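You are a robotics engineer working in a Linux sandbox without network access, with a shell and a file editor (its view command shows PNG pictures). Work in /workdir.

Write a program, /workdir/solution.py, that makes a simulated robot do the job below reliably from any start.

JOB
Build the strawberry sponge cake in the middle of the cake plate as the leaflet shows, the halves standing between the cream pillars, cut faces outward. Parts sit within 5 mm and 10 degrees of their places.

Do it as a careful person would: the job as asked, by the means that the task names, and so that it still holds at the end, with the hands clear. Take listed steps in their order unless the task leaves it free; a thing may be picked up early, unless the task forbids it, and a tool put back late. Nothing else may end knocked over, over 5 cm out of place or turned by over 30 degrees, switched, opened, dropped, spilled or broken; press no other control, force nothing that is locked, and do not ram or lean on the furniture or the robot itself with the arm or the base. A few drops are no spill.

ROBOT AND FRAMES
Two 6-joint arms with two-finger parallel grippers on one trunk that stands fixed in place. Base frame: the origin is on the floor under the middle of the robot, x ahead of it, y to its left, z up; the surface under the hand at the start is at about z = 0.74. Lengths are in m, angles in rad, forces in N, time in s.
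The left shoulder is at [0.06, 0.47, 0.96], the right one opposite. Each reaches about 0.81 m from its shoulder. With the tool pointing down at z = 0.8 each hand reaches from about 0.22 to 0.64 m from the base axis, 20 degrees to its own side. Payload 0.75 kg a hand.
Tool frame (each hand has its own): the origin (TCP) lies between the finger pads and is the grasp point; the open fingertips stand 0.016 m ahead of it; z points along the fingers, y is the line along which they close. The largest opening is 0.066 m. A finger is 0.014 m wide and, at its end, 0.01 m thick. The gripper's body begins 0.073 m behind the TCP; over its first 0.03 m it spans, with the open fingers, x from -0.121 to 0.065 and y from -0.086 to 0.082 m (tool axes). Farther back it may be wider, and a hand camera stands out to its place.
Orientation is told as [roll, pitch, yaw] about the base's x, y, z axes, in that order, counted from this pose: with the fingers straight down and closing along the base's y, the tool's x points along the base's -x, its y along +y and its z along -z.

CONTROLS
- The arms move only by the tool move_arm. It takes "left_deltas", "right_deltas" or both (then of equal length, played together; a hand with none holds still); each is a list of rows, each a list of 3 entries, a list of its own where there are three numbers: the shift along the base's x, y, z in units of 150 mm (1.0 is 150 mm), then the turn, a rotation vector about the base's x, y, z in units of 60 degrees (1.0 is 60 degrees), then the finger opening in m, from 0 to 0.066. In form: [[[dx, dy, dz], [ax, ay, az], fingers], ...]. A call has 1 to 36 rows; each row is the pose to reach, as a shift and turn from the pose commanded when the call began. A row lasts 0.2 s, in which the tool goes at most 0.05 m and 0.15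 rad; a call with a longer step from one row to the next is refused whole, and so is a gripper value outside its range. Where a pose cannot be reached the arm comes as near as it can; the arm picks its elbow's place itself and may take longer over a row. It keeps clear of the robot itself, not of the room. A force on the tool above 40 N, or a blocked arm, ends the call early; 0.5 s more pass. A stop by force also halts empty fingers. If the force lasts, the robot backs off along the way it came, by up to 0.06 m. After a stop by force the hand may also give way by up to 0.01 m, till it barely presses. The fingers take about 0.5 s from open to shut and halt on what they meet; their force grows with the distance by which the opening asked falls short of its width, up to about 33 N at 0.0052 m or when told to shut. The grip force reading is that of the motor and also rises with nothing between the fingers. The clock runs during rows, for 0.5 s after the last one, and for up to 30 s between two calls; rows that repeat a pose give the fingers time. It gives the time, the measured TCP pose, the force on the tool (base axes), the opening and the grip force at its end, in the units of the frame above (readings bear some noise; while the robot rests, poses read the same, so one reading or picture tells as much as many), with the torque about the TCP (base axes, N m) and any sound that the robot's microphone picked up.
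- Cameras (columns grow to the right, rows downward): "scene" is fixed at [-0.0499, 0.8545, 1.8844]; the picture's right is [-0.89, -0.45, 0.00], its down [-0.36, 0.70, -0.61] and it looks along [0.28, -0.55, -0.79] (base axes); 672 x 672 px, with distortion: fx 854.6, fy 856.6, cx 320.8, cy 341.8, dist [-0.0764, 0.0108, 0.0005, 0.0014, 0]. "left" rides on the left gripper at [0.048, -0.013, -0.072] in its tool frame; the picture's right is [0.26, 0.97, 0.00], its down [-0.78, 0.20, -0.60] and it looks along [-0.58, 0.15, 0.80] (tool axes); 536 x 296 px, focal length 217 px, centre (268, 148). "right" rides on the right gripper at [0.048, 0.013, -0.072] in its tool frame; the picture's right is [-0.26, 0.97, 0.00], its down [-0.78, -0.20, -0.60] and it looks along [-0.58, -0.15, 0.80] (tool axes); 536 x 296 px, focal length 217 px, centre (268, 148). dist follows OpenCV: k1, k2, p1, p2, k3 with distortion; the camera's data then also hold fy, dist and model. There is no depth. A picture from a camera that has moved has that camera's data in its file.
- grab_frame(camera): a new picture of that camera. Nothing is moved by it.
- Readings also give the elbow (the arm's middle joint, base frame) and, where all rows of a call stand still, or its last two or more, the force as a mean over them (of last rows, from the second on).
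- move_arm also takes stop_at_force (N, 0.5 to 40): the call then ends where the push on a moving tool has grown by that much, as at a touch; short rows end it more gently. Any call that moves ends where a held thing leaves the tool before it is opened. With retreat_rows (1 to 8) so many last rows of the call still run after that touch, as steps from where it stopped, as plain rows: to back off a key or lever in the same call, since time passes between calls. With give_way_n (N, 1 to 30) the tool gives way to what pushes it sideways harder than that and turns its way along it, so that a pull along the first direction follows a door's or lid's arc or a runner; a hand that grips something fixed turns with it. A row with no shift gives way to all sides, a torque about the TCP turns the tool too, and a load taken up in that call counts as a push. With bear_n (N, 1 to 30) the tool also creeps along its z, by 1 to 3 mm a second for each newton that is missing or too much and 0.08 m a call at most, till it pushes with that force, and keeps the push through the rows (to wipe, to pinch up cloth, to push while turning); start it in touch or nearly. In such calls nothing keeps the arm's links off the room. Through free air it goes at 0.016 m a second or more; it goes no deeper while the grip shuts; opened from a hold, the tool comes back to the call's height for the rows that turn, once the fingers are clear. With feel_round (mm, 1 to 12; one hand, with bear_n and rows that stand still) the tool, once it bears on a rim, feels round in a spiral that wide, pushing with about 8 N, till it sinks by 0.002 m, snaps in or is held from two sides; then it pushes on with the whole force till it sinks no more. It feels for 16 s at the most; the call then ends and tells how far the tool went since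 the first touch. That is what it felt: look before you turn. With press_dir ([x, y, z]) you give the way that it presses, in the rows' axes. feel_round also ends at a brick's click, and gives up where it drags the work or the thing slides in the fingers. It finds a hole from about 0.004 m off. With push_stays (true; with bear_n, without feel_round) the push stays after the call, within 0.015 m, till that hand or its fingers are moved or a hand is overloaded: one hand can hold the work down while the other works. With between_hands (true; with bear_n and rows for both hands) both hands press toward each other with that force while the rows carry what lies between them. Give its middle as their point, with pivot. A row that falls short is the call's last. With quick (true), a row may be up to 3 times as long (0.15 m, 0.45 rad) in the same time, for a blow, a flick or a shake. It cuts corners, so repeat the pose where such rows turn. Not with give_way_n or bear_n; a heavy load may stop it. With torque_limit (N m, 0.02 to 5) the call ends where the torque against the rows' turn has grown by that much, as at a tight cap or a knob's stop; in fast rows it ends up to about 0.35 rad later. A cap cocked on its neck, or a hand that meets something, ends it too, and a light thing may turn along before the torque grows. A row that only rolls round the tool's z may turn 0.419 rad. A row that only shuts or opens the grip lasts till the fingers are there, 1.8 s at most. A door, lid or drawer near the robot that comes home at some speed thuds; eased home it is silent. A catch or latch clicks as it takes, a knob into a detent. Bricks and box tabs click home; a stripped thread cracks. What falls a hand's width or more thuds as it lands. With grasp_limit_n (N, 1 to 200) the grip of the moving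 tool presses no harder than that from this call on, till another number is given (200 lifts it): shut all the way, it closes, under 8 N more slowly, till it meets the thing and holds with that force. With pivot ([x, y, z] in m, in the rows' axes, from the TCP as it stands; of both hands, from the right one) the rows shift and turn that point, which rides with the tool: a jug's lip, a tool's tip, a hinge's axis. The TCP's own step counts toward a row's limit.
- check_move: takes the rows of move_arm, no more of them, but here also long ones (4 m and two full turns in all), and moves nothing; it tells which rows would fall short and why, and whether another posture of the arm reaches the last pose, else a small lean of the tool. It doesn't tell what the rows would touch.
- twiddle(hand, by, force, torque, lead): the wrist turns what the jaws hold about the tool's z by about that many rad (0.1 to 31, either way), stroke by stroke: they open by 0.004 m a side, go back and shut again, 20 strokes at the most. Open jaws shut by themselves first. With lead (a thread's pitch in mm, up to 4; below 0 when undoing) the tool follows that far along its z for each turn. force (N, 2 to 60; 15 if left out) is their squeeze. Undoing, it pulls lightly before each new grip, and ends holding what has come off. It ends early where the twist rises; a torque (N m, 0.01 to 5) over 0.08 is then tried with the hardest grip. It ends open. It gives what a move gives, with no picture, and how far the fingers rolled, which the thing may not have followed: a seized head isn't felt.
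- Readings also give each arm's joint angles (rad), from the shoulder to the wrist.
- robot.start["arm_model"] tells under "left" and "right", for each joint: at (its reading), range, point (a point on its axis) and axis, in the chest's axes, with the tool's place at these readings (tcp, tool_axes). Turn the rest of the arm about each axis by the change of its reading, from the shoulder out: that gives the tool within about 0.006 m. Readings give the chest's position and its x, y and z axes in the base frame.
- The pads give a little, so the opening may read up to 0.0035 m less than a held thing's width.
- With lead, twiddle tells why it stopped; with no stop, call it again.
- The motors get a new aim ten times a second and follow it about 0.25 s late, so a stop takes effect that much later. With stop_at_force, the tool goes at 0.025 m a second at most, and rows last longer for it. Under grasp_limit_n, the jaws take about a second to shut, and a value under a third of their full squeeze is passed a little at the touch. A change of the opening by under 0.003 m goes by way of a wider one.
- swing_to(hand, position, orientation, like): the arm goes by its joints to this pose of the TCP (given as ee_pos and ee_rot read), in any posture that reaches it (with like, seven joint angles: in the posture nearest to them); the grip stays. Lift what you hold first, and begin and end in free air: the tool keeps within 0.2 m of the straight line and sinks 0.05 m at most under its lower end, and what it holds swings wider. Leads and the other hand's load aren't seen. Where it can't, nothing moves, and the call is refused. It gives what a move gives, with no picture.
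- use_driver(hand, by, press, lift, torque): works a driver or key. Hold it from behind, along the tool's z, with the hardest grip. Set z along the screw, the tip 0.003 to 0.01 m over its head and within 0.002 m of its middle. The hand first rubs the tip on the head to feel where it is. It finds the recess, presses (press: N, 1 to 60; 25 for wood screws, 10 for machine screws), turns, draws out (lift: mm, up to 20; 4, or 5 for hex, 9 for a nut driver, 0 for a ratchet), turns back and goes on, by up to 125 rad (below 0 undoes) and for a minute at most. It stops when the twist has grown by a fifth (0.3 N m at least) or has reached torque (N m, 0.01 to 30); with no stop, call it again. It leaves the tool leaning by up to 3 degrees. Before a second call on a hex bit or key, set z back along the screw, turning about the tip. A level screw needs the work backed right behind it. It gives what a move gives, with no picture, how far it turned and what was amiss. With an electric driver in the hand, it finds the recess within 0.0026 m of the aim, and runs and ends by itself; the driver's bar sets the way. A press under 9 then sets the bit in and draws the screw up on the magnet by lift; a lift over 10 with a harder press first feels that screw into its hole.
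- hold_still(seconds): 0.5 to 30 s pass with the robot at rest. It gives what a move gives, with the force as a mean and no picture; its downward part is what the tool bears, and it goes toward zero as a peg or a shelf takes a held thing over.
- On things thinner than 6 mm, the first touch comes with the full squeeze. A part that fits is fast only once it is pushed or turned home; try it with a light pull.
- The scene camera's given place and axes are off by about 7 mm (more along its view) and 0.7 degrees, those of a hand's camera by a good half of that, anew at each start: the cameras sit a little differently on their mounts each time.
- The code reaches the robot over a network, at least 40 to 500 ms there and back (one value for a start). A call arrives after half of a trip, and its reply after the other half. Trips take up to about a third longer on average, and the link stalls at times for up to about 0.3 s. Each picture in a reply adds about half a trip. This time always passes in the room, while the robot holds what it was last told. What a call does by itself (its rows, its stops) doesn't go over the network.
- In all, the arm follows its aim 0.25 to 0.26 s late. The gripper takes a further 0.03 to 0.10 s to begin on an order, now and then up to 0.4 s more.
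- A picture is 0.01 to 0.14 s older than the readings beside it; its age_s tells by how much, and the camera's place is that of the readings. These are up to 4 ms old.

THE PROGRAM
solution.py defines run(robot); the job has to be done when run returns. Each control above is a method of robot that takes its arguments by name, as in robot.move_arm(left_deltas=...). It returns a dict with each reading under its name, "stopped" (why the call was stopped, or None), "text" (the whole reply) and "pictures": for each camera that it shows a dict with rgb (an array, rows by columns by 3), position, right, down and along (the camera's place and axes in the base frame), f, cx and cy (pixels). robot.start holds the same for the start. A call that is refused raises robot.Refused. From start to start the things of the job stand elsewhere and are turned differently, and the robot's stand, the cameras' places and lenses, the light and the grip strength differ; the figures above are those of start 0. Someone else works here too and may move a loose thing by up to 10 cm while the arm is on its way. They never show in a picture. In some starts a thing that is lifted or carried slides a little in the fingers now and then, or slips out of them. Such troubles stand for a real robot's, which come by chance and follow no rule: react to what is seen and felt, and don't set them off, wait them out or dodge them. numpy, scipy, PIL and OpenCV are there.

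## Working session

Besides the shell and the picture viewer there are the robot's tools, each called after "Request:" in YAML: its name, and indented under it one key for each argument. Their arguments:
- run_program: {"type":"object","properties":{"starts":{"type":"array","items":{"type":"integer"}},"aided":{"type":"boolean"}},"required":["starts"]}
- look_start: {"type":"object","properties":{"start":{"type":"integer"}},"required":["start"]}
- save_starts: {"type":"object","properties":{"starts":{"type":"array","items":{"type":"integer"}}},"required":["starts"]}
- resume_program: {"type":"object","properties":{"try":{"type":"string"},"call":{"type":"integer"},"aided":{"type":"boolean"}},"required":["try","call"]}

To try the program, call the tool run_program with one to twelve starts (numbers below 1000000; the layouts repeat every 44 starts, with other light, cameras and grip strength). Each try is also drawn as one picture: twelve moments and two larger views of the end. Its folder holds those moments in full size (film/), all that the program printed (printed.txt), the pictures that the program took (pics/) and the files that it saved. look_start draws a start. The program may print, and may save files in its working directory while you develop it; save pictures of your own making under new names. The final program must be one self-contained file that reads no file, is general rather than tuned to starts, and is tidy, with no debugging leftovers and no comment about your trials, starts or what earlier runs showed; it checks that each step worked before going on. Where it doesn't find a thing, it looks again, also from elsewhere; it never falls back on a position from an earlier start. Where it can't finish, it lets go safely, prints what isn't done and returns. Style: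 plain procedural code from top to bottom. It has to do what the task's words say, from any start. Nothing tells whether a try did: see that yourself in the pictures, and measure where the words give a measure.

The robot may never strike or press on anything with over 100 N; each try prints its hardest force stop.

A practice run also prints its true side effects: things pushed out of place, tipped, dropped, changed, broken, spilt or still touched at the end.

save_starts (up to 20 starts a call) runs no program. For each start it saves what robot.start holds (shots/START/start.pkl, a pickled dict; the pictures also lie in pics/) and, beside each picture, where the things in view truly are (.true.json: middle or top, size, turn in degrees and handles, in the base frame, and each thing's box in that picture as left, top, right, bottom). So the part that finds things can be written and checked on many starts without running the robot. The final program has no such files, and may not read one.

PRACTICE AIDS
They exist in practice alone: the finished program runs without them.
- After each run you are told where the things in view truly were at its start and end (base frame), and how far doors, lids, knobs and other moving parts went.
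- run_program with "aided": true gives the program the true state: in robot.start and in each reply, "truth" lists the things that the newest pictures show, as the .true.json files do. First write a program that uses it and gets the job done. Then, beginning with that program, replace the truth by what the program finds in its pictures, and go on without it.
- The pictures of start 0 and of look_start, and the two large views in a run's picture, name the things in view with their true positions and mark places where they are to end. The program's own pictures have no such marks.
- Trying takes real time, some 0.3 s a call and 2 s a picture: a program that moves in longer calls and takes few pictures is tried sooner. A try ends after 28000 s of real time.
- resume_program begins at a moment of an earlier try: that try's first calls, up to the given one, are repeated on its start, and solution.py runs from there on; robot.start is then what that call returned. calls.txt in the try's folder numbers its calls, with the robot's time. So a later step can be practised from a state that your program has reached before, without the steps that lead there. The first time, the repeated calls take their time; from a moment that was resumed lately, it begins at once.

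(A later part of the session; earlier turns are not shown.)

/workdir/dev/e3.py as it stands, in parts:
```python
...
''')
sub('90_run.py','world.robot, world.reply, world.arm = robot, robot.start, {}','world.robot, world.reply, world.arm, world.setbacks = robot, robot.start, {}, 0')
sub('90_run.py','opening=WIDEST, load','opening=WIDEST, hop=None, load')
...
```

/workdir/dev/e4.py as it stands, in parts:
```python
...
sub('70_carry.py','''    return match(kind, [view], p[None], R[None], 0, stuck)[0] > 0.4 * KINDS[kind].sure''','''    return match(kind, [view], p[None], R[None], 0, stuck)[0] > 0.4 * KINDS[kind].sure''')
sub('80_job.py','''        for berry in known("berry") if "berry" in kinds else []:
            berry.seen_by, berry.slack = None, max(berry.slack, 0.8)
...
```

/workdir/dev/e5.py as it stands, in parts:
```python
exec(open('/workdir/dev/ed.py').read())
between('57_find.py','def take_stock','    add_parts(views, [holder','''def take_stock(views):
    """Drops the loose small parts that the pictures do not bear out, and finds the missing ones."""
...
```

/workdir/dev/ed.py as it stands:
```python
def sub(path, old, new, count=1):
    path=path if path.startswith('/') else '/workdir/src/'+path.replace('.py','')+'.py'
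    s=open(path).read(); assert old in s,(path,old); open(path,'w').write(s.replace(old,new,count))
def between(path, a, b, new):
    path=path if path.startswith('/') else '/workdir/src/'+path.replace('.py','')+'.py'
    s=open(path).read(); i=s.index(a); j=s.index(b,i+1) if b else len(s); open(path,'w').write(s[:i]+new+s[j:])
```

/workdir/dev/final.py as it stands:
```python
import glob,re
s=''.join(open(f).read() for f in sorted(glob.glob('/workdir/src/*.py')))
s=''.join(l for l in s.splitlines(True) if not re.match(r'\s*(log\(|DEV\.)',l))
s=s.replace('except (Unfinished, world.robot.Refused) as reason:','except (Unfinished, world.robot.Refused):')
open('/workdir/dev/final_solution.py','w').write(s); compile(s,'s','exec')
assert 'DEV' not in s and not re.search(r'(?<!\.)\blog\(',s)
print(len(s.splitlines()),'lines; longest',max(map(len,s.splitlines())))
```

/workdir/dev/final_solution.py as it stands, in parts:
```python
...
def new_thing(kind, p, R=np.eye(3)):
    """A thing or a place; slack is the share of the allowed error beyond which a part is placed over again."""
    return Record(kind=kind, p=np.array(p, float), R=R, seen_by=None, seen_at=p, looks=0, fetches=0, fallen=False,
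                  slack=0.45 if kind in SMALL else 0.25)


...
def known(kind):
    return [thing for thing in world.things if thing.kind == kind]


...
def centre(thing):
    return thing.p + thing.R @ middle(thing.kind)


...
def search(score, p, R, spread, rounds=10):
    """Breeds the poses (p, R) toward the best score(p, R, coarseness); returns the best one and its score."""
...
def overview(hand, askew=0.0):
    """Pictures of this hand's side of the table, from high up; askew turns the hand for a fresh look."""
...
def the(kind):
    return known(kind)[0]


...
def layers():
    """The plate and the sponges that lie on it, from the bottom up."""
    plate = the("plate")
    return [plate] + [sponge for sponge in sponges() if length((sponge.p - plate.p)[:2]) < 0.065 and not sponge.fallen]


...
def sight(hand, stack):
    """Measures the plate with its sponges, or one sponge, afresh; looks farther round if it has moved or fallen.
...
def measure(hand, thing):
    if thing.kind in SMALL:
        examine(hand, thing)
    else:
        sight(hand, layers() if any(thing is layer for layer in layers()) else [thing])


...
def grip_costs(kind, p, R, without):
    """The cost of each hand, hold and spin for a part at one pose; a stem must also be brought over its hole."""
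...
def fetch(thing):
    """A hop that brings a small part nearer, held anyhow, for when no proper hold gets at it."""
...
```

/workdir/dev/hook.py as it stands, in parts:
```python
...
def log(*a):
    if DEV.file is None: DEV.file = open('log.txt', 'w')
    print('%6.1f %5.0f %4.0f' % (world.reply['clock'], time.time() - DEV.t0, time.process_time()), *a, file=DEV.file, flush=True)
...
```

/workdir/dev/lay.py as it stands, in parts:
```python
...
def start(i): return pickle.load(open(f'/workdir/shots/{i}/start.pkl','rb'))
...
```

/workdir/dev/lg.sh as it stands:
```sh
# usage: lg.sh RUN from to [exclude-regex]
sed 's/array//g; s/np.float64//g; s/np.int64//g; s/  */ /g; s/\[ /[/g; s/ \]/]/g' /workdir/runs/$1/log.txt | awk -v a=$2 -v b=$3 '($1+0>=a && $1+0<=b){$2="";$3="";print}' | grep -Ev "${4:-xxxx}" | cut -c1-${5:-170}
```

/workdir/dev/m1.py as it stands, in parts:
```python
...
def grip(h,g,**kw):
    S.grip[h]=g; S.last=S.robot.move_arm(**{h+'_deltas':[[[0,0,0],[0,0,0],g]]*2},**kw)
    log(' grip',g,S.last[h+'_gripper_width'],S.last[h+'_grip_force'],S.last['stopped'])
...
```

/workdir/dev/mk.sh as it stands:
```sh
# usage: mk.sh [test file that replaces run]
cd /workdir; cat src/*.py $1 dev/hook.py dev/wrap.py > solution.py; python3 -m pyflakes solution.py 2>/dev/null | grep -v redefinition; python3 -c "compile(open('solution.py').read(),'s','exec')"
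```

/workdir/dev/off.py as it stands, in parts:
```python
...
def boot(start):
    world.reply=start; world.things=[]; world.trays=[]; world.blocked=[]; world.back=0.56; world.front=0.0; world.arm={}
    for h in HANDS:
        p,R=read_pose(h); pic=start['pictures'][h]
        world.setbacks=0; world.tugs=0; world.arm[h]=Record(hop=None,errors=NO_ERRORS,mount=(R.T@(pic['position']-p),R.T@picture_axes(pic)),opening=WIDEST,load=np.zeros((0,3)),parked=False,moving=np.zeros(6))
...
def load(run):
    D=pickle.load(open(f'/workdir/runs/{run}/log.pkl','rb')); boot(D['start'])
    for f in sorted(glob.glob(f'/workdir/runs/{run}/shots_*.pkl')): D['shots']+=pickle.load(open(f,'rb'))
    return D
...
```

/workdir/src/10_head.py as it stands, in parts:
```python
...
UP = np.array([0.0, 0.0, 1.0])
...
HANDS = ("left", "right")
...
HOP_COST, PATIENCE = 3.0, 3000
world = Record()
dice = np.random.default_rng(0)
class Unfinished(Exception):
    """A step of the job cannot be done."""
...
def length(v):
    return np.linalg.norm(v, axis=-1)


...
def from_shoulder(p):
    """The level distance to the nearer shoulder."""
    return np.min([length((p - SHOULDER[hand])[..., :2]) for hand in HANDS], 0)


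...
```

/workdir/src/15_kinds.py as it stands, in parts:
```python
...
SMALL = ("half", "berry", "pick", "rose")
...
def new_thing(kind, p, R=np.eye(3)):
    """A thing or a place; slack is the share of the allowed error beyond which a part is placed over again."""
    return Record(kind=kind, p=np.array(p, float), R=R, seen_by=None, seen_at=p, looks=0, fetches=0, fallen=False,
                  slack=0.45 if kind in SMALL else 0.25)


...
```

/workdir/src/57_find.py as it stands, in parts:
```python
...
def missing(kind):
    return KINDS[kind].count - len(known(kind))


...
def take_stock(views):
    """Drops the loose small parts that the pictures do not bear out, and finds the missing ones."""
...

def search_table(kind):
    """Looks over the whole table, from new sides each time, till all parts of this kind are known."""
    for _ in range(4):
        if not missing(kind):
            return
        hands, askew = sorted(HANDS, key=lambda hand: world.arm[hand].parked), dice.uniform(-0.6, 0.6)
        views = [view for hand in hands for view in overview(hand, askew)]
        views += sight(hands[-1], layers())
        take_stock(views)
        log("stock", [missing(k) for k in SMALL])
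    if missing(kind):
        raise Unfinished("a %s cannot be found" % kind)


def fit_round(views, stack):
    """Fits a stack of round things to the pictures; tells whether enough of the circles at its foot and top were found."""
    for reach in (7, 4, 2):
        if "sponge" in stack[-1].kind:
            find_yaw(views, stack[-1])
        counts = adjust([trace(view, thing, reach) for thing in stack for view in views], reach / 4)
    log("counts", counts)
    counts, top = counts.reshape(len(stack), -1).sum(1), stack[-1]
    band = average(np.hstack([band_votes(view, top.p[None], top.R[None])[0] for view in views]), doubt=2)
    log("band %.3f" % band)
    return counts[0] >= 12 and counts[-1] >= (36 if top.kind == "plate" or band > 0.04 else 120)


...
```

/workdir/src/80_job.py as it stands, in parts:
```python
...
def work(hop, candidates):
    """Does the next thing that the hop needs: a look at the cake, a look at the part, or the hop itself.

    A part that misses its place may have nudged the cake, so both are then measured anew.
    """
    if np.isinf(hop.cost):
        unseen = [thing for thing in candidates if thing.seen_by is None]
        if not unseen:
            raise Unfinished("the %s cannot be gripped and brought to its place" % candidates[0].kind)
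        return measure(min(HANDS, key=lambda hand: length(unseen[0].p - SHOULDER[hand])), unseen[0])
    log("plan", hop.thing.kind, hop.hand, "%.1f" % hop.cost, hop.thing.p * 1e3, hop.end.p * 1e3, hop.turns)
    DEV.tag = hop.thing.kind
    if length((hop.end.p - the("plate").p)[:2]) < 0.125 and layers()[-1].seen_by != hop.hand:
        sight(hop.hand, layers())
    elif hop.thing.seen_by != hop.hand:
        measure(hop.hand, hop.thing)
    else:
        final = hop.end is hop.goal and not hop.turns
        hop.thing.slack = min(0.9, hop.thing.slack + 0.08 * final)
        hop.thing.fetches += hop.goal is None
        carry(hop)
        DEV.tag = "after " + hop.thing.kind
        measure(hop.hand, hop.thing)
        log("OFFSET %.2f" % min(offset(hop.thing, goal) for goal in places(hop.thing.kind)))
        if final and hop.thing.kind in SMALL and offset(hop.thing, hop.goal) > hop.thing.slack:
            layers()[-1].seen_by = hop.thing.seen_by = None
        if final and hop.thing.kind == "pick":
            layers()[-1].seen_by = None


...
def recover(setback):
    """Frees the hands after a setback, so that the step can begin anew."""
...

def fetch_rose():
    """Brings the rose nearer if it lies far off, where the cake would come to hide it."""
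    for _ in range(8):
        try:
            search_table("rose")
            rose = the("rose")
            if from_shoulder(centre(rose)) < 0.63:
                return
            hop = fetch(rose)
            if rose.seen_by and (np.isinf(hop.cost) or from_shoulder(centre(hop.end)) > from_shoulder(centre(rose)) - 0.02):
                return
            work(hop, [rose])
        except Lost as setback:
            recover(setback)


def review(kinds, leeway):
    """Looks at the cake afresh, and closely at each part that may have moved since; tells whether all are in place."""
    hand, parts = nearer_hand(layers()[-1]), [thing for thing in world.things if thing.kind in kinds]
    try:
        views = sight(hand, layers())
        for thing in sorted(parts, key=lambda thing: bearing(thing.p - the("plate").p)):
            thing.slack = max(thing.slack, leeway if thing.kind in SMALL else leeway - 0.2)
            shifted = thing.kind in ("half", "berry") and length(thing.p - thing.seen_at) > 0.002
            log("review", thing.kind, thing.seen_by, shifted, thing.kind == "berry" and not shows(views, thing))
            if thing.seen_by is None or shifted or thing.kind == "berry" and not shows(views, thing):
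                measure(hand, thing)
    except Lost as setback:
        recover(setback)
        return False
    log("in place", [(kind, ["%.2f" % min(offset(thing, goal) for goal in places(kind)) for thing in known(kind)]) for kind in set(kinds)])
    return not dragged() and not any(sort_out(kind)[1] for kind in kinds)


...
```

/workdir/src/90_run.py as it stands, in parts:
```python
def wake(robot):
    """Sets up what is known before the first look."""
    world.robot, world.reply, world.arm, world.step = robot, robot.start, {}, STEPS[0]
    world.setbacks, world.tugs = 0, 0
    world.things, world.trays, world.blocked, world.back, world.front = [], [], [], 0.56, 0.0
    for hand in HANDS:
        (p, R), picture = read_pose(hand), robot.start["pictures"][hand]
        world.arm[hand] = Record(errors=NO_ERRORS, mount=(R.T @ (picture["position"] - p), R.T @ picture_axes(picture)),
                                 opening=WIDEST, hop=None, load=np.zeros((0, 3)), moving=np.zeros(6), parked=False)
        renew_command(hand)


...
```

```bash
cd /workdir; sh dev/lg.sh 028_start246 1290 2570 "counts|band|toppled|other|unturned|confirm|sight|plan" 170 | head -70; sh dev/lg.sh 028_start246 1290 2570 "counts|band|toppled|other|unturned|confirm" 170 | grep sight | awk '{print $1, $3, $(NF)}' | tr '\n' ' ' | head -c 2500
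```

```text
2245.2   examine left berry 0.31 [-1.7 0.1 0.] tilt 0
2257.5   grasp left berry miss [1.5 0.7 4.] tilt 45 h 25 [-0.3 -1.2 -2.4] [-0. -0.1 -0.3]
2257.5   STOPPED stopped in row 2 (left hand): the held thing left the tool; the commanded pose is now the measured one
2259.3   ASTRAY [-0.5 1.5 -9.8] [-0.7 -0.8 0.4]
2268.3   put miss [-1.4 1.9 -8.6] gap 26.2 26.2 tilt 45 [-1.3 -1.1 -6.6] [-0.4 -0.5 -1.7] [0.5 0.7 -2.9]
2274.6   examine left berry 0.49 [11.6 -8.5 -4.2] tilt 112
2274.6   OFFSET 11.17
2318.2   examine right berry 0.55 [-5.4 7.4 5.3] tilt 23
2343.8   examine left berry 0.41 [2.7 -4.9 -5.3] tilt 112
2389.2   examine right berry 0.54 [-7.2 2.4 8.3] tilt 15
2408.6   grasp right berry miss [0.1 -0.2 0.9] tilt 40 h 26 [-1.4 2.4 1.5] [0.4 -1.1 -1.8]
2419.1   put miss [-1.5 0.7 -2.2] gap 25.9 25.9 tilt 30 [-0.9 0.9 -2.2] [-0.8 1.1 -0.6] [0.9 -2.2 -3.3]
2427.8   examine right berry 0.50 [1.8 -0.1 0.] tilt 0
2427.8   OFFSET 0.37
2440.4   grasp right berry miss [-0.1 -0.2 -1.1] tilt 52 h 24 [-0.9 -0.3 -1.8] [0.2 0.3 -0.1]
2452.6   put miss [-0.9 0.6 -0.7] gap 26.5 26.5 tilt 52 [0.3 -1.4 -2.2] [-1.2 0.6 -3.6] [-0.5 0. -1.2]
2465.8   examine right berry 0.45 [0.4 -0.7 0.] tilt 0
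2465.8   OFFSET 0.16
2476.0   examine right berry 0.68 [-0.3 -0.6 0.] tilt 0
2491.5   grasp right berry miss [0.1 1.1 0.6] tilt 52 h 24 [-0.8 0.4 -0.2] [0.9 0.4 -0.2]
2505.9   put miss [-1.1 1. -1.2] gap 26.6 26.4 tilt 52 [-1.1 0.7 -1.6] [1.2 -0.7 0.3] [-0.8 0.2 0.4]
2512.4   examine right berry 0.58 [1.5 -0.2 0.] tilt 0
2512.4   OFFSET 0.31
2523.1   examine right berry 0.71 [-0.2 -0.1 0.] tilt 0
2532.9   grasp right berry miss [0. -0.8 -0.2] tilt 0 h 23 [0.5 -0.5 -0.2] [0.4 -0.6 0.6]
2545.7   put miss [0.3 1.1 -0.2] gap 27.5 27.5 tilt 0 [-0.5 0.2 -0.3] [-0.6 -0.4 -1.] [1. -0.1 1.4]
2552.2   examine right berry 0.62 [-0.1 -0.5 0.] tilt 0
2552.2   OFFSET 27.49
1301.2 right (-0.7))] 1316.0 left (-0.6))] 1329.1 right (-0.6))] 1343.5 left (-0.5))] 1356.8 right (-0.5))] 1370.2 left (-0.4))] 1383.5 right (-0.6))] 1396.9 left (-0.7))] 1411.5 right (-0.5))] 1424.9 left (-0.6))] 1439.7 right (-0.7))] 1453.2 left (-0.7))] 1468.0 right (-0.7))] 1481.6 left (-0.6))] 1495.1 right (-0.7))] 1509.6 left (-0.3))] 1523.3 right (-0.5))] 1536.6 left (-0.7))] 1551.1 right (-0.6))] 1564.8 left (-0.3))] 1578.9 right (-0.6))] 1592.5 left (-0.7))] 1606.6 right (-0.5))] 1620.8 left (-0.6))] 1635.5 right (-0.6))] 1649.9 left (-0.7))] 1664.3 right (-0.7))] 1678.8 left (-0.7))] 1692.8 right (-0.6))] 1705.8 left (-0.7))] 1719.4 right (-0.8))] 1734.5 left (-0.7))] 1747.9 right (-0.5))] 1762.0 left (-0.6))] 1777.0 right (-0.7))] 1790.1 left (-0.8))] 1803.7 right (-0.6))] 1817.4 left (-0.6))] 1831.0 right (-0.5))] 1844.5 left (-0.6))] 1859.4 right (-0.5))] 1873.7 left (-0.7))] 1888.7 right (-0.7))] 1903.1 left (-0.6))] 1917.8 right (-0.5))] 1931.3 left (-0.6))] 1944.8 right (-0.6))] 1958.7 left (-0.6))] 1972.0 right (-0.7))] 1986.5 left (-0.7))] 2001.1 right (-0.7))] 2014.5 left (-0.7))] 2028.4 right (-0.7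))] 2043.0 left (-0.6))] 2056.6 right (-0.7))] 2070.1 left (-0.5))] 2083.5 right (-0.8))] 2096.7 left (-0.4))] 2109.9 right (-0.6))] 2123.7 left (-0.4))] 2136.8 right (-0.8))] 2150.1 left (-0.5))] 2163.6 right (-0.6))] 2177.3 left (-0.5))] 2192.1 right (-0.8))] 2205.6 left (-0.6))] 2219.0 right (-0.7))] 2233.5 left (-0.6))] 2334.2 left (-5.7))] 2395.9 right (-5.7))] 2566.9 left (-5.6))] 
```

```bash
cd /workdir; cat > dev/n16.py <<'E'
import glob,re,sys,numpy as np
out=[]
for f in sorted(sum([glob.glob('/workdir/runs/%s_*/log.txt'%p) for p in sys.argv[1:]],[])):
    L=open(f).read().splitlines()
    for i,l in enumerate(L):
        if 'OFFSET' in l and 'examine' in L[i-1] and 'berry' in L[i-1]:
            o=float(l.split()[-1])
            if o<3: out.append((o,f.split('/')[-2],l.split()[0]))
o=np.array([x[0] for x in out]); print(len(o),np.percentile(o,[50,80,90,95,98]))
print([x for x in out if x[0]>0.5])
g=[]
for f in sorted(sum([glob.glob('/workdir/runs/%s_*/log.txt'%p) for p in sys.argv[1:]],[])):
    L=open(f).read().splitlines()
    for i,l in enumerate(L):
        if re.search('grasp \w+ berry',l):
            pl=[x for x in L[max(0,i-4):i] if 'plan berry' in x]
            if pl and re.search(r'berry \w+ [\d.]+ \[\s*[-\d.]+\s+[-\d.]+\s+8[34]',pl[-1]): print(f.split('/')[-2],l[:80],'|',L[i+1][:60])
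E
python3 dev/n16.py 025 026 028; grep -n "nested sponge" -B1 -A8 src/15_kinds.py | head -60; grep -n '"berry"' -A5 src/15_kinds.py | head -30
```

```text
193 [0.21   0.32   0.398  0.45   0.5128]
[(0.63, '025_start190', '1011.5'), (0.58, '026_start208', '1380.5'), (0.58, '028_start246', '1132.5'), (1.23, '028_start34', '1538.3')]
028_start246 2257.5  3287  248 grasp left berry miss [1.5 0.7 4. ] tilt 45 h 25 [-0.3 -1.2 -2 | 2257.5  3293  248 STOPPED stopped in row 2 (left hand): the 
028_start246 2408.6  3557  318 grasp right berry miss [ 0.1 -0.2  0.9] tilt 40 h 26 [-1.4  2. | 2419.1  3580  318 put miss [-1.5  0.7 -2.2] gap 25.9 25.9 ti
028_start246 2440.4  3610  320 grasp right berry miss [-0.1 -0.2 -1.1] tilt 52 h 24 [-0.9 -0. | 2452.6  3631  320 put miss [-0.9  0.6 -0.7] gap 26.5 26.5 ti
028_start246 2775.8  4050  357 grasp left berry miss [0.8 0.  4.3] tilt 45 h 25 [-0.   1.7 -1 | 2777.0  4052  357 BAD GRIP 0.0396
028_start246 2971.1  4308  372 grasp left berry miss [ 0.2  0.9 -1.7] tilt 45 h 25 [-0.2 -0.4 | 2982.1  4325  372 put miss [-0.7 -0.8 -1. ] gap 26.8 26.8 ti
46-        holds=holds(0.0516, WIDEST, [0.05, 0.055], range(0, 60, 15), STEEP)),
47:    "nested sponge": Record(
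48-        posts=np.array([(0, 0, 0.03, 0.08), (0, 0, 0.046, 0.02)] + six(0.056, 0.035, 0.0205)),
49-        circles=BAND + six(0.056, 0.0323, 0.0178, "red", "rope"), bodies=DISC, count=1, spins=6, sunk=0.0,
50-        holds=holds(0.0395, 0.056, [0.042], range(0, 60, 15), STEEP)),
51-    "half": Record(
52-        posts=np.array([(-0.007, 0, 0.032, 0.008), (-0.005, 0.008, 0.022, 0.007), (-0.005, -0.008, 0.022, 0.007)]),
53-        bodies=[("red", lathe(BERRY_PROFILE, np.linspace(0.5, 1.5, 9) * np.pi) * (1.1, 1, 1))], count=6, spins=1,
54-        lies=[1.57, -1.88], sure=0.4, sunk=0.0,
55-        holds=holds(0.014, 0.029, [0.013, 0.017, 0.021], (90, -90), STEEP, -0.0075)
--
95-def sponges():
96:    return known("pillared sponge") + known("nested sponge")
97-
98-
99-def hull(kind):
100-    return np.vstack([points for _, points in KINDS[kind].bodies])
101-
102-
103-def middle(kind):
104-    """The middle of a part's main body, in its own frame."""
59:    "berry": Record(
60-        posts=np.array([(0, 0, 0.02, 0.014), (0, 0, 0.032, 0.009)]),
61-        bodies=[("red", lathe(BERRY_PROFILE))], count=6, spins=24, lies=[1.75, 1.95], sure=0.4, sunk=0.0,
62-        holds=holds(0.027, 0.042, [0.015, 0.019], [0], ANY_TILT)),
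63-    "pick": Record(
64-        posts=np.array([(0, 0, z, 0.006) for z in (0.005, 0.02, 0.035, 0.05)] + [(0, 0, 0.082, 0.0105)]),
--
77:SMALL = ("half", "berry", "pick", "rose")
78:TWINS = {"half": "berry", "berry": "half"}
79-
80-
81-def new_thing(kind, p, R=np.eye(3)):
82-    """A thing or a place; slack is the share of the allowed error beyond which a part is placed over again."""
83-    return Record(kind=kind, p=np.array(p, float), R=R, seen_by=None, seen_at=p, looks=0, fetches=0, fallen=False,/workdir/dev/n16.py:15: SyntaxWarning: invalid escape sequence '\w'
  if re.search('grasp \w+ berry',l):
```

```bash
cd /workdir; cat > /tmp/e1.py <<'E'
exec(open('/workdir/dev/ed.py').read())
sub('80_job.py','''    A part that misses its place may have nudged the cake, so both are then measured anew.
''','''    A hand goes by its own camera, unless the looks keep passing the work from one hand to the other. A part that misses
    its place may have nudged the cake, so both are then measured anew.
''')
sub('80_job.py','''    if length((hop.end.p - the("plate").p)[:2]) < 0.125 and layers()[-1].seen_by != hop.hand:
        sight(hop.hand, layers())
    elif hop.thing.seen_by != hop.hand:
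        measure(hop.hand, hop.thing)
    else:
''','''    world.idle_looks += 1
    trusted = HANDS if world.idle_looks > 6 else [hop.hand]
    if length((hop.end.p - the("plate").p)[:2]) < 0.125 and layers()[-1].seen_by not in trusted:
        sight(hop.hand, layers())
    elif hop.thing.seen_by not in trusted:
        measure(hop.hand, hop.thing)
    else:
        world.idle_looks = 0
''')
sub('90_run.py','world.setbacks, world.tugs = 0, 0','world.setbacks, world.tugs, world.idle_looks = 0, 0, 0')
sub('15_kinds.py','slack=0.45 if kind in SMALL else 0.25)','slack=0.6 if kind == "berry" else 0.45 if kind in SMALL else 0.25)')
E
cat dev/ed.py; python3 /tmp/e1.py; diff -r src dev/old/src_028; cat dev/off.py; sed -n 1,30p dev/simplan.py; cat src/20_room.py
```

```text
def sub(path, old, new, count=1):
    path=path if path.startswith('/') else '/workdir/src/'+path.replace('.py','')+'.py'
    s=open(path).read(); assert old in s,(path,old); open(path,'w').write(s.replace(old,new,count))
def between(path, a, b, new):
    path=path if path.startswith('/') else '/workdir/src/'+path.replace('.py','')+'.py'
    s=open(path).read(); i=s.index(a); j=s.index(b,i+1) if b else len(s); open(path,'w').write(s[:i]+new+s[j:])
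diff -r src/15_kinds.py dev/old/src_028/15_kinds.py
84c84
<                   slack=0.6 if kind == "berry" else 0.45 if kind in SMALL else 0.25)
---
>                   slack=0.45 if kind in SMALL else 0.25)
diff -r src/80_job.py dev/old/src_028/80_job.py
126,127c126
<     A hand goes by its own camera, unless the looks keep passing the work from one hand to the other. A part that misses
<     its place may have nudged the cake, so both are then measured anew.
---
>     A part that misses its place may have nudged the cake, so both are then measured anew.
136,138c135
<     world.idle_looks += 1
<     trusted = HANDS if world.idle_looks > 6 else [hop.hand]
<     if length((hop.end.p - the("plate").p)[:2]) < 0.125 and layers()[-1].seen_by not in trusted:
---
>     if length((hop.end.p - the("plate").p)[:2]) < 0.125 and layers()[-1].seen_by != hop.hand:
140c137
<     elif hop.thing.seen_by not in trusted:
---
>     elif hop.thing.seen_by != hop.hand:
143d139
<         world.idle_looks = 0
diff -r src/90_run.py dev/old/src_028/90_run.py
6c6
<     world.setbacks, world.tugs, world.idle_looks = 0, 0, 0
---
>     world.setbacks, world.tugs = 0, 0
"""Offline harness: loads the source parts and replays logged pictures."""
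import glob,pickle,sys,time,os
for f in sorted(glob.glob('/workdir/src/*.py')): exec(compile(open(f).read(),f,'exec'))
np.set_printoptions(precision=2,suppress=True,linewidth=170)
def log(*a): print(*a)
DEV=Record(tag="",stages=[],fits=[],mark=lambda k:None,held=lambda *a:None)
def boot(start):
    world.reply=start; world.things=[]; world.trays=[]; world.blocked=[]; world.back=0.56; world.front=0.0; world.arm={}
    for h in HANDS:
        p,R=read_pose(h); pic=start['pictures'][h]
        world.setbacks=0; world.tugs=0; world.arm[h]=Record(hop=None,errors=NO_ERRORS,mount=(R.T@(pic['position']-p),R.T@picture_axes(pic)),opening=WIDEST,load=np.zeros((0,3)),parked=False,moving=np.zeros(6))
def replay(h,r,state):
    world.robot=Record(grab_frame=lambda camera:r); world.reply=state
    v=snap(h); v.rgb=r['pictures'][h]['rgb']; v.truth=r.get('truth'); return v
def sheet(ims,cols,path='/workdir/view/a.png'):
    H=max(i.shape[0] for i in ims);W=max(i.shape[1] for i in ims)
    ims=[cv2.copyMakeBorder(i,0,H-i.shape[0]+2,0,W-i.shape[1]+2,0) for i in ims]
    while len(ims)%cols: ims.append(np.zeros_like(ims[0]))
    cv2.imwrite(path,np.vstack([np.hstack(ims[k:k+cols]) for k in range(0,len(ims),cols)]))
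NAMES={'cake plate':'plate','pillared sponge':'pillared sponge','nested sponge':'nested sponge','strawberry half':'half','hulled strawberry':'berry','flower pick':'pick','sugar rose':'rose'}
def load(run):
    D=pickle.load(open(f'/workdir/runs/{run}/log.pkl','rb')); boot(D['start'])
    for f in sorted(glob.glob(f'/workdir/runs/{run}/shots_*.pkl')): D['shots']+=pickle.load(open(f,'rb'))
    return D
def shot(s):
    pic=dict(s['pic']); pic['rgb']=cv2.imdecode(pic['rgb'],1)
    v=replay(s['hand'],dict(pictures={s['hand']:pic},truth=s['truth']),s['state']); v.tag=s['tag']; v.call=s['call']; return v
def truth(D):
    T={}
    for t in (D['start'].get('truth') or [])+[t for s in D['shots'] for t in s['truth'] or []]: T[t['name'],tuple(np.round(t['centre'],2))]=t
    return list(T.values())
def bgr(v): return np.ascontiguousarray(v.rgb[:,:,::-1])
def top(v,x0=.15,x1=.85,y0=-.7,y1=.7,z=.74,res=.003):
    X=np.stack(np.broadcast_arrays(np.arange(x1,x0,-res)[:,None],np.arange(y1,y0,-res),z),-1); u=project(v,X).astype(np.float32)
    im=cv2.remap(bgr(v),u[...,0],u[...,1],cv2.INTER_LINEAR); im[~np.isfinite(sample(v,'red',u))]=0; return im
def setup(s,run='012',cal='dev/cal12.pkl'):
    C=pickle.load(open('/workdir/'+cal,'rb')); D=load(f'{run}_start{s}')
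    for h in HANDS: world.arm[h].errors=C[s][0][h]
    world.things=[new_thing(*t) for t in C[s][1]]; T=truth(D)
    a=np.array([[x for x in T if NAMES.get(x['name'])==t.kind][0]['centre'][:2] for t in world.things]); b=np.array([t.p[:2] for t in world.things])
    za,zb=a@[1,1j],b@[1,1j]; r=((zb-zb.mean())*np.conj(za-za.mean())).sum(); r/=abs(r)
    for t in T:
        z=(complex(*t['centre'][:2])-za.mean())*r+zb.mean(); t['c']=np.array([z.real,z.imag,t['centre'][2]]); t['a']=np.radians(t['yaw'])+np.angle(r); t['kind']=NAMES.get(t['name'],t['name'])
    return D,T,[shot(x) for x in D['shots']]
def crop(v,t,size=0.03,out=200,bodies=True,text=''):
    c=t.p+t.R@(middle(t.kind) if t.kind not in('rose','pick') else np.array([0,0,.035 if t.kind=='rose' else .05])); u=project(v,c); w=size*v.f/((c-v.p)@v.R[:,2]); k=out/2/w
    im=cv2.warpAffine(bgr(v),np.array([[k,0,out/2-k*u[0]],[0,k,out/2-k*u[1]]]),(out,out),flags=cv2.INTER_CUBIC); im=(255*(im/255.)**0.75).astype(np.uint8)
    for col,hull in KINDS[t.kind].bodies if bodies else []:
        for x in outline(v,place(t.p,t.R,hull)[None])[0][0]: cv2.circle(im,tuple(np.round((x-u)*k+out/2).astype(int)),1,(255,255,0),-1)
    return cv2.putText(im,text,(2,12),0,0.4,(0,255,255))
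def trays(V):
    world.trays=[find_tray([v for v in V if length(v.p-sp.p)<0.5],sp.p-(0.075,0,0),0.03) for sp in world.things[1:3]]; world.back=world.things[1].p[0]+0.115; world.front=world.back-0.395
def restore(run,mark=None):
    """World state from the last mark of a run, or from the last shot."""
    D=load(run); fs=sorted(glob.glob(f'/workdir/runs/{run}/mark_*.pkl'),key=lambda f:int(f.split('_')[-1][:-4]))
    if fs:
        vars(world).update(pickle.load(open(fs[-1 if mark is None else mark],'rb')))
        for t in world.things: t.fallen=getattr(t,'fallen',False); t.looks=getattr(t,'looks',0); t.fetches=getattr(t,'fetches',0)
    else:
        for h in HANDS: world.arm[h].errors=D['errors'][h]
        world.things=[new_thing(*t) for t in D['shots'][-1]['things']]
    return D
def state(run,call):
    boot(pickle.load(open('/workdir/shots/0/start.pkl','rb'))); vars(world).update(pickle.load(open(f'/workdir/runs/{run}/mark_{call}.pkl','rb')))
"""Runs the planner on true layouts with perfect execution."""
exec(open('/workdir/dev/off.py').read())
sys.path.insert(0,'/workdir/dev'); import lay
def from_truth(i):
    boot(lay.start(i)); T=lay.things(i)
    for t in T:
        k=NAMES.get(t['name'])
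        if not k or k=='rose': continue
        R=turn(2,np.radians(t['yaw']+(30 if 'sponge' in k else 0))); p=np.array([*t['centre'][:2],t['foot_top_z'][0]])
        if k=='half': p=p+R[:,0]*0.0077
        world.things.append(new_thing(k,p,R))
        if 'sponge' in k:
            A=turn(2,np.radians(t['yaw']+90)); tr=Record(p=np.r_[p[:2],TRAY_FLOOR]-0.075*A[:,0],R=A); world.trays.append(tr)
            world.things+=[new_thing('pedestal',np.r_[p[:2],TRAY_FLOOR]),new_thing('holder',tr.p+A@(-0.026,-0.099*np.sign(p[1]),0))]
    world.back=known('pillared sponge')[0].p[0]+0.11; world.front=world.back-0.385
def goals_for(kind,c):
    a=np.arange(6)*SIXTH; c=np.r_[c[:2],0]
    return {'pillared sponge':[new_thing(kind,c+0.75*UP)],'nested sponge':[new_thing(kind,c+0.814*UP)],
     'half':[new_thing(kind,c+0.78*UP+0.07*outward(x+SIXTH/2),turn(2,x+SIXTH/2)) for x in a],
     'berry':[new_thing(kind,c+0.844*UP+0.056*outward(x)) for x in a],'pick':[new_thing(kind,c+0.791*UP)],'rose':[new_thing(kind,c+0.842*UP)]}[kind]
def simulate(i,verbose=False):
    out=''
    for kind in ('pillared sponge','half','nested sponge','berry','pick','rose'):
        goals=goals_for(kind,known('plate')[0].p); out+=' |'
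        if kind=='rose' and not known('rose'):
            p,R=resting_places(new_thing('rose',[0,0,0])); k=dice.choice(np.flatnonzero(p[:,1]<0)); world.things.append(new_thing('rose',p[k],R[k]))
        loose=known(kind)
        for _ in range(20):
            if not goals or not loose: break
            try: hop=plan(loose,goals)


# ---------------------------------------------------------------- room to move

def finger(opening, sign):
    """Points on one finger, in the tool frame."""
    z = np.array([0.0165, 0.013, 0.009, 0.004, -0.002, -0.008, -0.015, -0.022, -0.03, -0.04, -0.05, -0.062, -0.073])
    knots = [-0.073, -0.048, -0.03, 0.0, 0.0185]
    half_width = np.interp(z, knots, [0.028, 0.028, 0.02, 0.01, 0.0045])
    inner = np.interp(z, knots, [0.006, 0.006, 0.004, 0.0015, 0.0])
    outer = np.interp(z, knots, [0.026, 0.026, 0.021, 0.01, 0.002])
    return np.vstack([np.stack([a * half_width, sign * (opening / 2 + y), z], -1)
                      for a in (-1, 0, 1) for y in (inner, outer)])


def block(x, y, z):
    return np.stack(np.meshgrid(np.linspace(*x), np.linspace(*y), np.linspace(*z)), -1).reshape(-1, 3)


def housing(hand):
    """Points on the fingers' rail, the camera and the motor, in the tool frame."""
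    camera_y = -0.013 * SIDE[hand]
    return np.vstack([block((-0.04, 0.025, 4), (-0.086, 0.086, 9), (-0.105, -0.07, 2)),
                      block((0.042, 0.065, 3), (camera_y - 0.012, camera_y + 0.012, 3), (-0.097, -0.073, 2)),
                      block((-0.127, -0.07, 4), (-0.03, 0.03, 4), (-0.147, -0.093, 2)),
                      block((-0.04, 0.04, 2), (-0.03, 0.03, 2), (-0.22, -0.16, 2))])


def posts_of(thing):
    """Upright cylinders that cover a thing: x, y, radius and top."""
    shape = KINDS[thing.kind].posts
    tops = place(thing.p, thing.R, shape[:, :3])
    return np.c_[tops[:, :2], shape[:, 3], tops[:, 2] + length(thing.R[:2, 2]) * shape[:, 3]]


def posts(without=None):
    return np.vstack([np.zeros((0, 4))] + [posts_of(thing) for thing in world.things if thing is not without])


def over_rim(tray, points):
    """How far the points are outside the middle line of a tray's rim."""
    local = np.abs((points - tray.p) @ tray.R)[..., :2]
    return (local - TRAY_HALF + 0.002).max(-1)


def clearance(clouds, obstacles):
    """The room left round each cloud of points; a height counts 2.5 times as much as a distance."""
    clouds = clouds.astype(np.float32)
    x, y, z = np.moveaxis(clouds, -1, 0)
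    room = np.minimum(2.5 * (z - TABLE), (world.back - x) * np.cos(LEAFLET_LEAN) + (z - TABLE) * np.sin(LEAFLET_LEAN))
    for tray in world.trays:
        outside = over_rim(tray, clouds)
        room = np.minimum(room, np.maximum(np.abs(outside) - 0.002, 2.5 * (z - TRAY_RIM)))
        room = np.minimum(room, np.maximum(outside, 2.5 * (z - TRAY_FLOOR)))
    room = room.min(-1)
    mean = clouds.mean(-2)
    extent, lowest = length(clouds[..., :2] - mean[..., None, :2]).max(-1), z.min(-1)
    for px, py, radius, top in obstacles.astype(np.float32):
        near = np.maximum(length(mean[..., :2] - (px, py)) - extent - radius, 2.5 * (lowest - top)) < room
        distance = np.maximum(np.hypot(x[near] - px, y[near] - py) - radius, 2.5 * (z[near] - top))
        room[near] = np.minimum(room[near], distance.min(-1))
    return room


def hand_room(hand, p, R):
    """The clearance of the hand, and of what it holds, at these poses."""
    points = np.vstack([finger(gap(hand), 1), finger(gap(hand), -1), housing(hand), world.arm[hand].load])
    return clearance(place(p, R, points), posts())


def grip_room(hand, p, R, grip, obstacles):
    """The clearance of the hand at these poses, both open and shut on a part; the housing needs more than the fingers."""
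    points = np.vstack([finger(span, sign) for span in (grip.width, grip.opening) for sign in (1, -1)])
    return np.minimum(clearance(place(p, R, points), obstacles), clearance(place(p, R, housing(hand)), obstacles) - 0.01)
```

```bash
cd /workdir; sed -i 's/world.tugs=0;/world.tugs=0; world.idle_looks=0;/' dev/off.py; cat > dev/q14.py <<'E'
exec(open('/workdir/dev/off.py').read())
runs={}
for d in sorted(glob.glob('/workdir/runs/02*_start*')):
    fs=sorted(glob.glob(d+'/mark_*.pkl'),key=lambda f:int(f.split('_')[-1][:-4]))
    if fs and int(fs[0].split('_')[-1][:-4])<200: runs[int(d.split('start')[1])%44]=(d,fs[0])
boot(pickle.load(open('/workdir/shots/0/start.pkl','rb')))
print(len(runs))
for i in sorted(runs)[int(sys.argv[1])::2]:
    vars(world).update(pickle.load(open(runs[i][1],'rb')))
    for t in world.things: t.fallen=getattr(t,'fallen',False); t.looks=getattr(t,'looks',0); t.fetches=getattr(t,'fetches',0)
    keep=world.things; c=the('plate').p
    for t in [t for t in keep if t.kind in SMALL and from_shoulder(centre(t))>0.5 and t.p[2]<0.78]:
        res=[]
        for mode in (0,1):
            world.things=keep if mode==0 else [x for x in keep if 'sponge' not in x.kind]+[new_thing('pillared sponge',c+0.01*UP)]+([new_thing('nested sponge',c+0.074*UP)] if t.kind!='half' else [])
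            res+=[grip_costs(t.kind,t.p,t.R,t).min()]
            res+=[fetch(t).cost-2*HOP_COST if res[-1]>4 or mode==0 and False else -1]
        world.things=keep
        if res[2]>4: print(i,runs[i][0][-12:],t.kind,(t.p[:2]*1e3).round(),'plate',(c[:2]*1e3).round(),'sh %.3f d %.3f'%(from_shoulder(centre(t)),length((t.p-c)[:2])),'now grip %.1f fetch %.1f | cake grip %.1f fetch %.1f'%tuple(res),flush=True)
E
(python3 dev/q14.py 0 > /tmp/a0 2>&1 &  python3 dev/q14.py 1 > /tmp/a1 2>&1; wait); cat /tmp/a0 /tmp/a1 | sort -n; grep -n "HOP_COST =" src/*; grep -n "def from_shoulder" -A4 src/*
```

```text
2 028_start310 rose [632. -63.] plate [494.  11.] sh 0.737 d 0.157 now grip inf fetch inf | cake grip inf fetch 7.3
3 026_start223 half [546.  29.] plate [400.  14.] sh 0.664 d 0.147 now grip 0.4 fetch -1.0 | cake grip 5.0 fetch 1.4
5 /020_start93 half [550. 199.] plate [368.  15.] sh 0.566 d 0.259 now grip 26.7 fetch 3.5 | cake grip 4.1 fetch 1.7
6 027_start226 half [548. 140.] plate [486. -58.] sh 0.597 d 0.208 now grip 19.9 fetch 9.0 | cake grip 19.9 fetch 3.5
6 027_start226 half [606. 129.] plate [486. -58.] sh 0.640 d 0.221 now grip inf fetch 9.4 | cake grip 20.0 fetch 2.0
7 027_start139 half [581.  37.] plate [446. -13.] sh 0.685 d 0.144 now grip 0.8 fetch -1.0 | cake grip inf fetch 1.5
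12 027_start232 half [639. 245.] plate [556.  44.] sh 0.628 d 0.218 now grip 22.3 fetch 5.2 | cake grip 16.9 fetch 2.3
14 025_start190 half [704. 200.] plate [567.  -2.] sh 0.705 d 0.244 now grip inf fetch inf | cake grip 11.5 fetch 5.3
22 026_start242 half [619. 201.] plate [435.  16.] sh 0.614 d 0.261 now grip inf fetch 3.8 | cake grip 12.3 fetch 3.3
29 026_start205 half [684. 108.] plate [ 514. -123.] sh 0.729 d 0.287 now grip inf fetch inf | cake grip inf fetch 3.8
39
39
40 /028_start40 half [679. 109.] plate [547. -68.] sh 0.723 d 0.221 now grip inf fetch inf | cake grip inf fetch 3.0
42 /028_start42 half [693. -91.] plate [542. -42.] sh 0.733 d 0.159 now grip inf fetch 6.0 | cake grip inf fetch 42.7
src/10_head.py:161:def from_shoulder(p):
src/10_head.py-162-    """The level distance to the nearer shoulder."""
src/10_head.py-163-    return np.min([length((p - SHOULDER[hand])[..., :2]) for hand in HANDS], 0)
src/10_head.py-164-
src/10_head.py-165-
```

```bash
cd /workdir; cat > /tmp/e2.py <<'E'
exec(open('/workdir/dev/ed.py').read())
between('57_find.py','def search_table(kind):','def fit_round(','''def look_over_table():
    """Takes stock of the whole table, from new sides each time."""
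    hands, askew = sorted(HANDS, key=lambda hand: world.arm[hand].parked), dice.uniform(-0.6, 0.6)
    views = [view for hand in hands for view in overview(hand, askew)]
    views += sight(hands[-1], layers())
    take_stock(views)
    log("stock", [missing(k) for k in SMALL])


def search_table(kind):
    """Looks till all parts of this kind are known."""
    for _ in range(4):
        if missing(kind):
            look_over_table()
    if missing(kind):
        raise Unfinished("a %s cannot be found" % kind)


''')
between('80_job.py','def fetch_rose():','def review(','''def cut_off(thing):
    """Whether a part lies so far off that the cake would come to hide it, if it is the rose, or bar the way to it."""
    if thing.kind not in SMALL or from_shoulder(centre(thing)) < 0.63:
        return False
    if thing.kind == "rose":
        return True
    now, others = fetch(thing).cost, world.things
    cake = [new_thing(kind, the("plate").p + height * UP) for kind, height in (("pillared sponge", 0.01), ("nested sponge", 0.074))]
    world.things = [other for other in others if "sponge" not in other.kind] + cake[:1 if thing.kind == "half" else 2]
    later = min(grip_costs(thing.kind, thing.p, thing.R, thing).min(), fetch(thing).cost)
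    world.things = others
    return later > now + HOP_COST


def brings_nearer(hop):
    return np.isfinite(hop.cost) and from_shoulder(centre(hop.end)) < from_shoulder(centre(hop.thing)) - 0.02


def fetch_far_parts():
    """Brings nearer what the cake would cut off."""
    count = len(world.things)
    for _ in range(12):
        try:
            if len(world.things) < count:
                look_over_table()
            search_table("rose")
            count, hops = len(world.things), [fetch(thing) for thing in world.things if cut_off(thing)]
            hops = [hop for hop in hops if brings_nearer(hop) or not hop.thing.seen_by]
            if not hops:
                return
            work(hops[0], [hops[0].thing])
        except Lost as setback:
            recover(setback)


''')
sub('90_run.py','fetch_rose()','fetch_far_parts()')
E
python3 /tmp/e2.py; grep -n "HOP_COST" src/10_head.py; cat > dev/q15.py <<'E'
exec(open('/workdir/dev/off.py').read())
runs={}
for d in sorted(glob.glob('/workdir/runs/0[12]*_start*')):
    fs=sorted(glob.glob(d+'/mark_*.pkl'),key=lambda f:int(f.split('_')[-1][:-4]))
    if fs and int(fs[0].split('_')[-1][:-4])<200: runs[int(d.split('start')[1])%44]=(d,fs[0])
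boot(pickle.load(open('/workdir/shots/0/start.pkl','rb')))
OUT=[]
def log(*a): pass
def measure(hand,t): t.seen_by=hand; OUT.append('m'+hand[0])
def sight(hand,stack):
    OUT.append('s'+hand[0])
    for t in stack: t.seen_by=hand
def search_table(kind): pass
def carry(hop):
    t=hop.thing; OUT.append((t.kind,hop.hand,'%.1f'%hop.cost,(t.p[:2]*1e3).round(),(hop.end.p[:2]*1e3).round(),'%.0f'%np.degrees(np.arccos(-(t.R@hop.grip.R)[2,2])))); t.p,t.R=hop.end.p,hop.end.R
print(len(runs))
for i in sorted(runs)[int(sys.argv[1])::2]:
    vars(world).update(pickle.load(open(runs[i][1],'rb')))
    for t in world.things: t.fallen=getattr(t,'fallen',False); t.looks=getattr(t,'looks',0); t.fetches=getattr(t,'fetches',0)
    OUT.clear(); t0=time.time(); fetch_far_parts()
    if OUT: print(i,(the('plate').p[:2]*1e3).round(),OUT,'%.1fs'%(time.time()-t0))
E
(python3 dev/q15.py 0 > /tmp/a0 2>&1 &  python3 dev/q15.py 1 > /tmp/a1 2>&1; wait); cat /tmp/a0 /tmp/a1 | sort -n
```

```text
61:HOP_COST, PATIENCE = 3.0, 3000
6 [486. -58.] ['mr', ('rose', 'right', '9.3', array([ 665., -112.]), array([ 632., -123.]), '30'), 'mr'] 12.3s
15 [622.  66.] ['ml', ('rose', 'left', '7.2', array([471.,  49.]), array([444., 157.]), '23'), 'ml'] 1.6s
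42 [542. -42.] ['mr', ('half', 'right', '12.0', array([693., -91.]), array([424.,  81.]), '53'), 'mr'] 20.3s
43
43
```

```bash
cd /workdir; python3 dev/simjob.py 3 26 42 2>&1 | tail -4; sh dev/mk.sh; python3 -c "import ast;ast.parse(open('solution.py').read())"; python3 dev/final.py; python3 dev/unused.py; cp -r src dev/old/src_029
```

```text
  File "/workdir/dev/lay.py", line 8, in start
    def start(i): return pickle.load(open(f'/workdir/shots/{i}/start.pkl','rb'))
                                     ~~~~^^^^^^^^^^^^^^^^^^^^^^^^^^^^^^^^^^^^^^
FileNotFoundError: [Errno 2] No such file or directory: '/workdir/shots/42/start.pkl'
1964 lines; longest 132
unused top {'run'}
unused fields set()
long [(1847, 132)]
```

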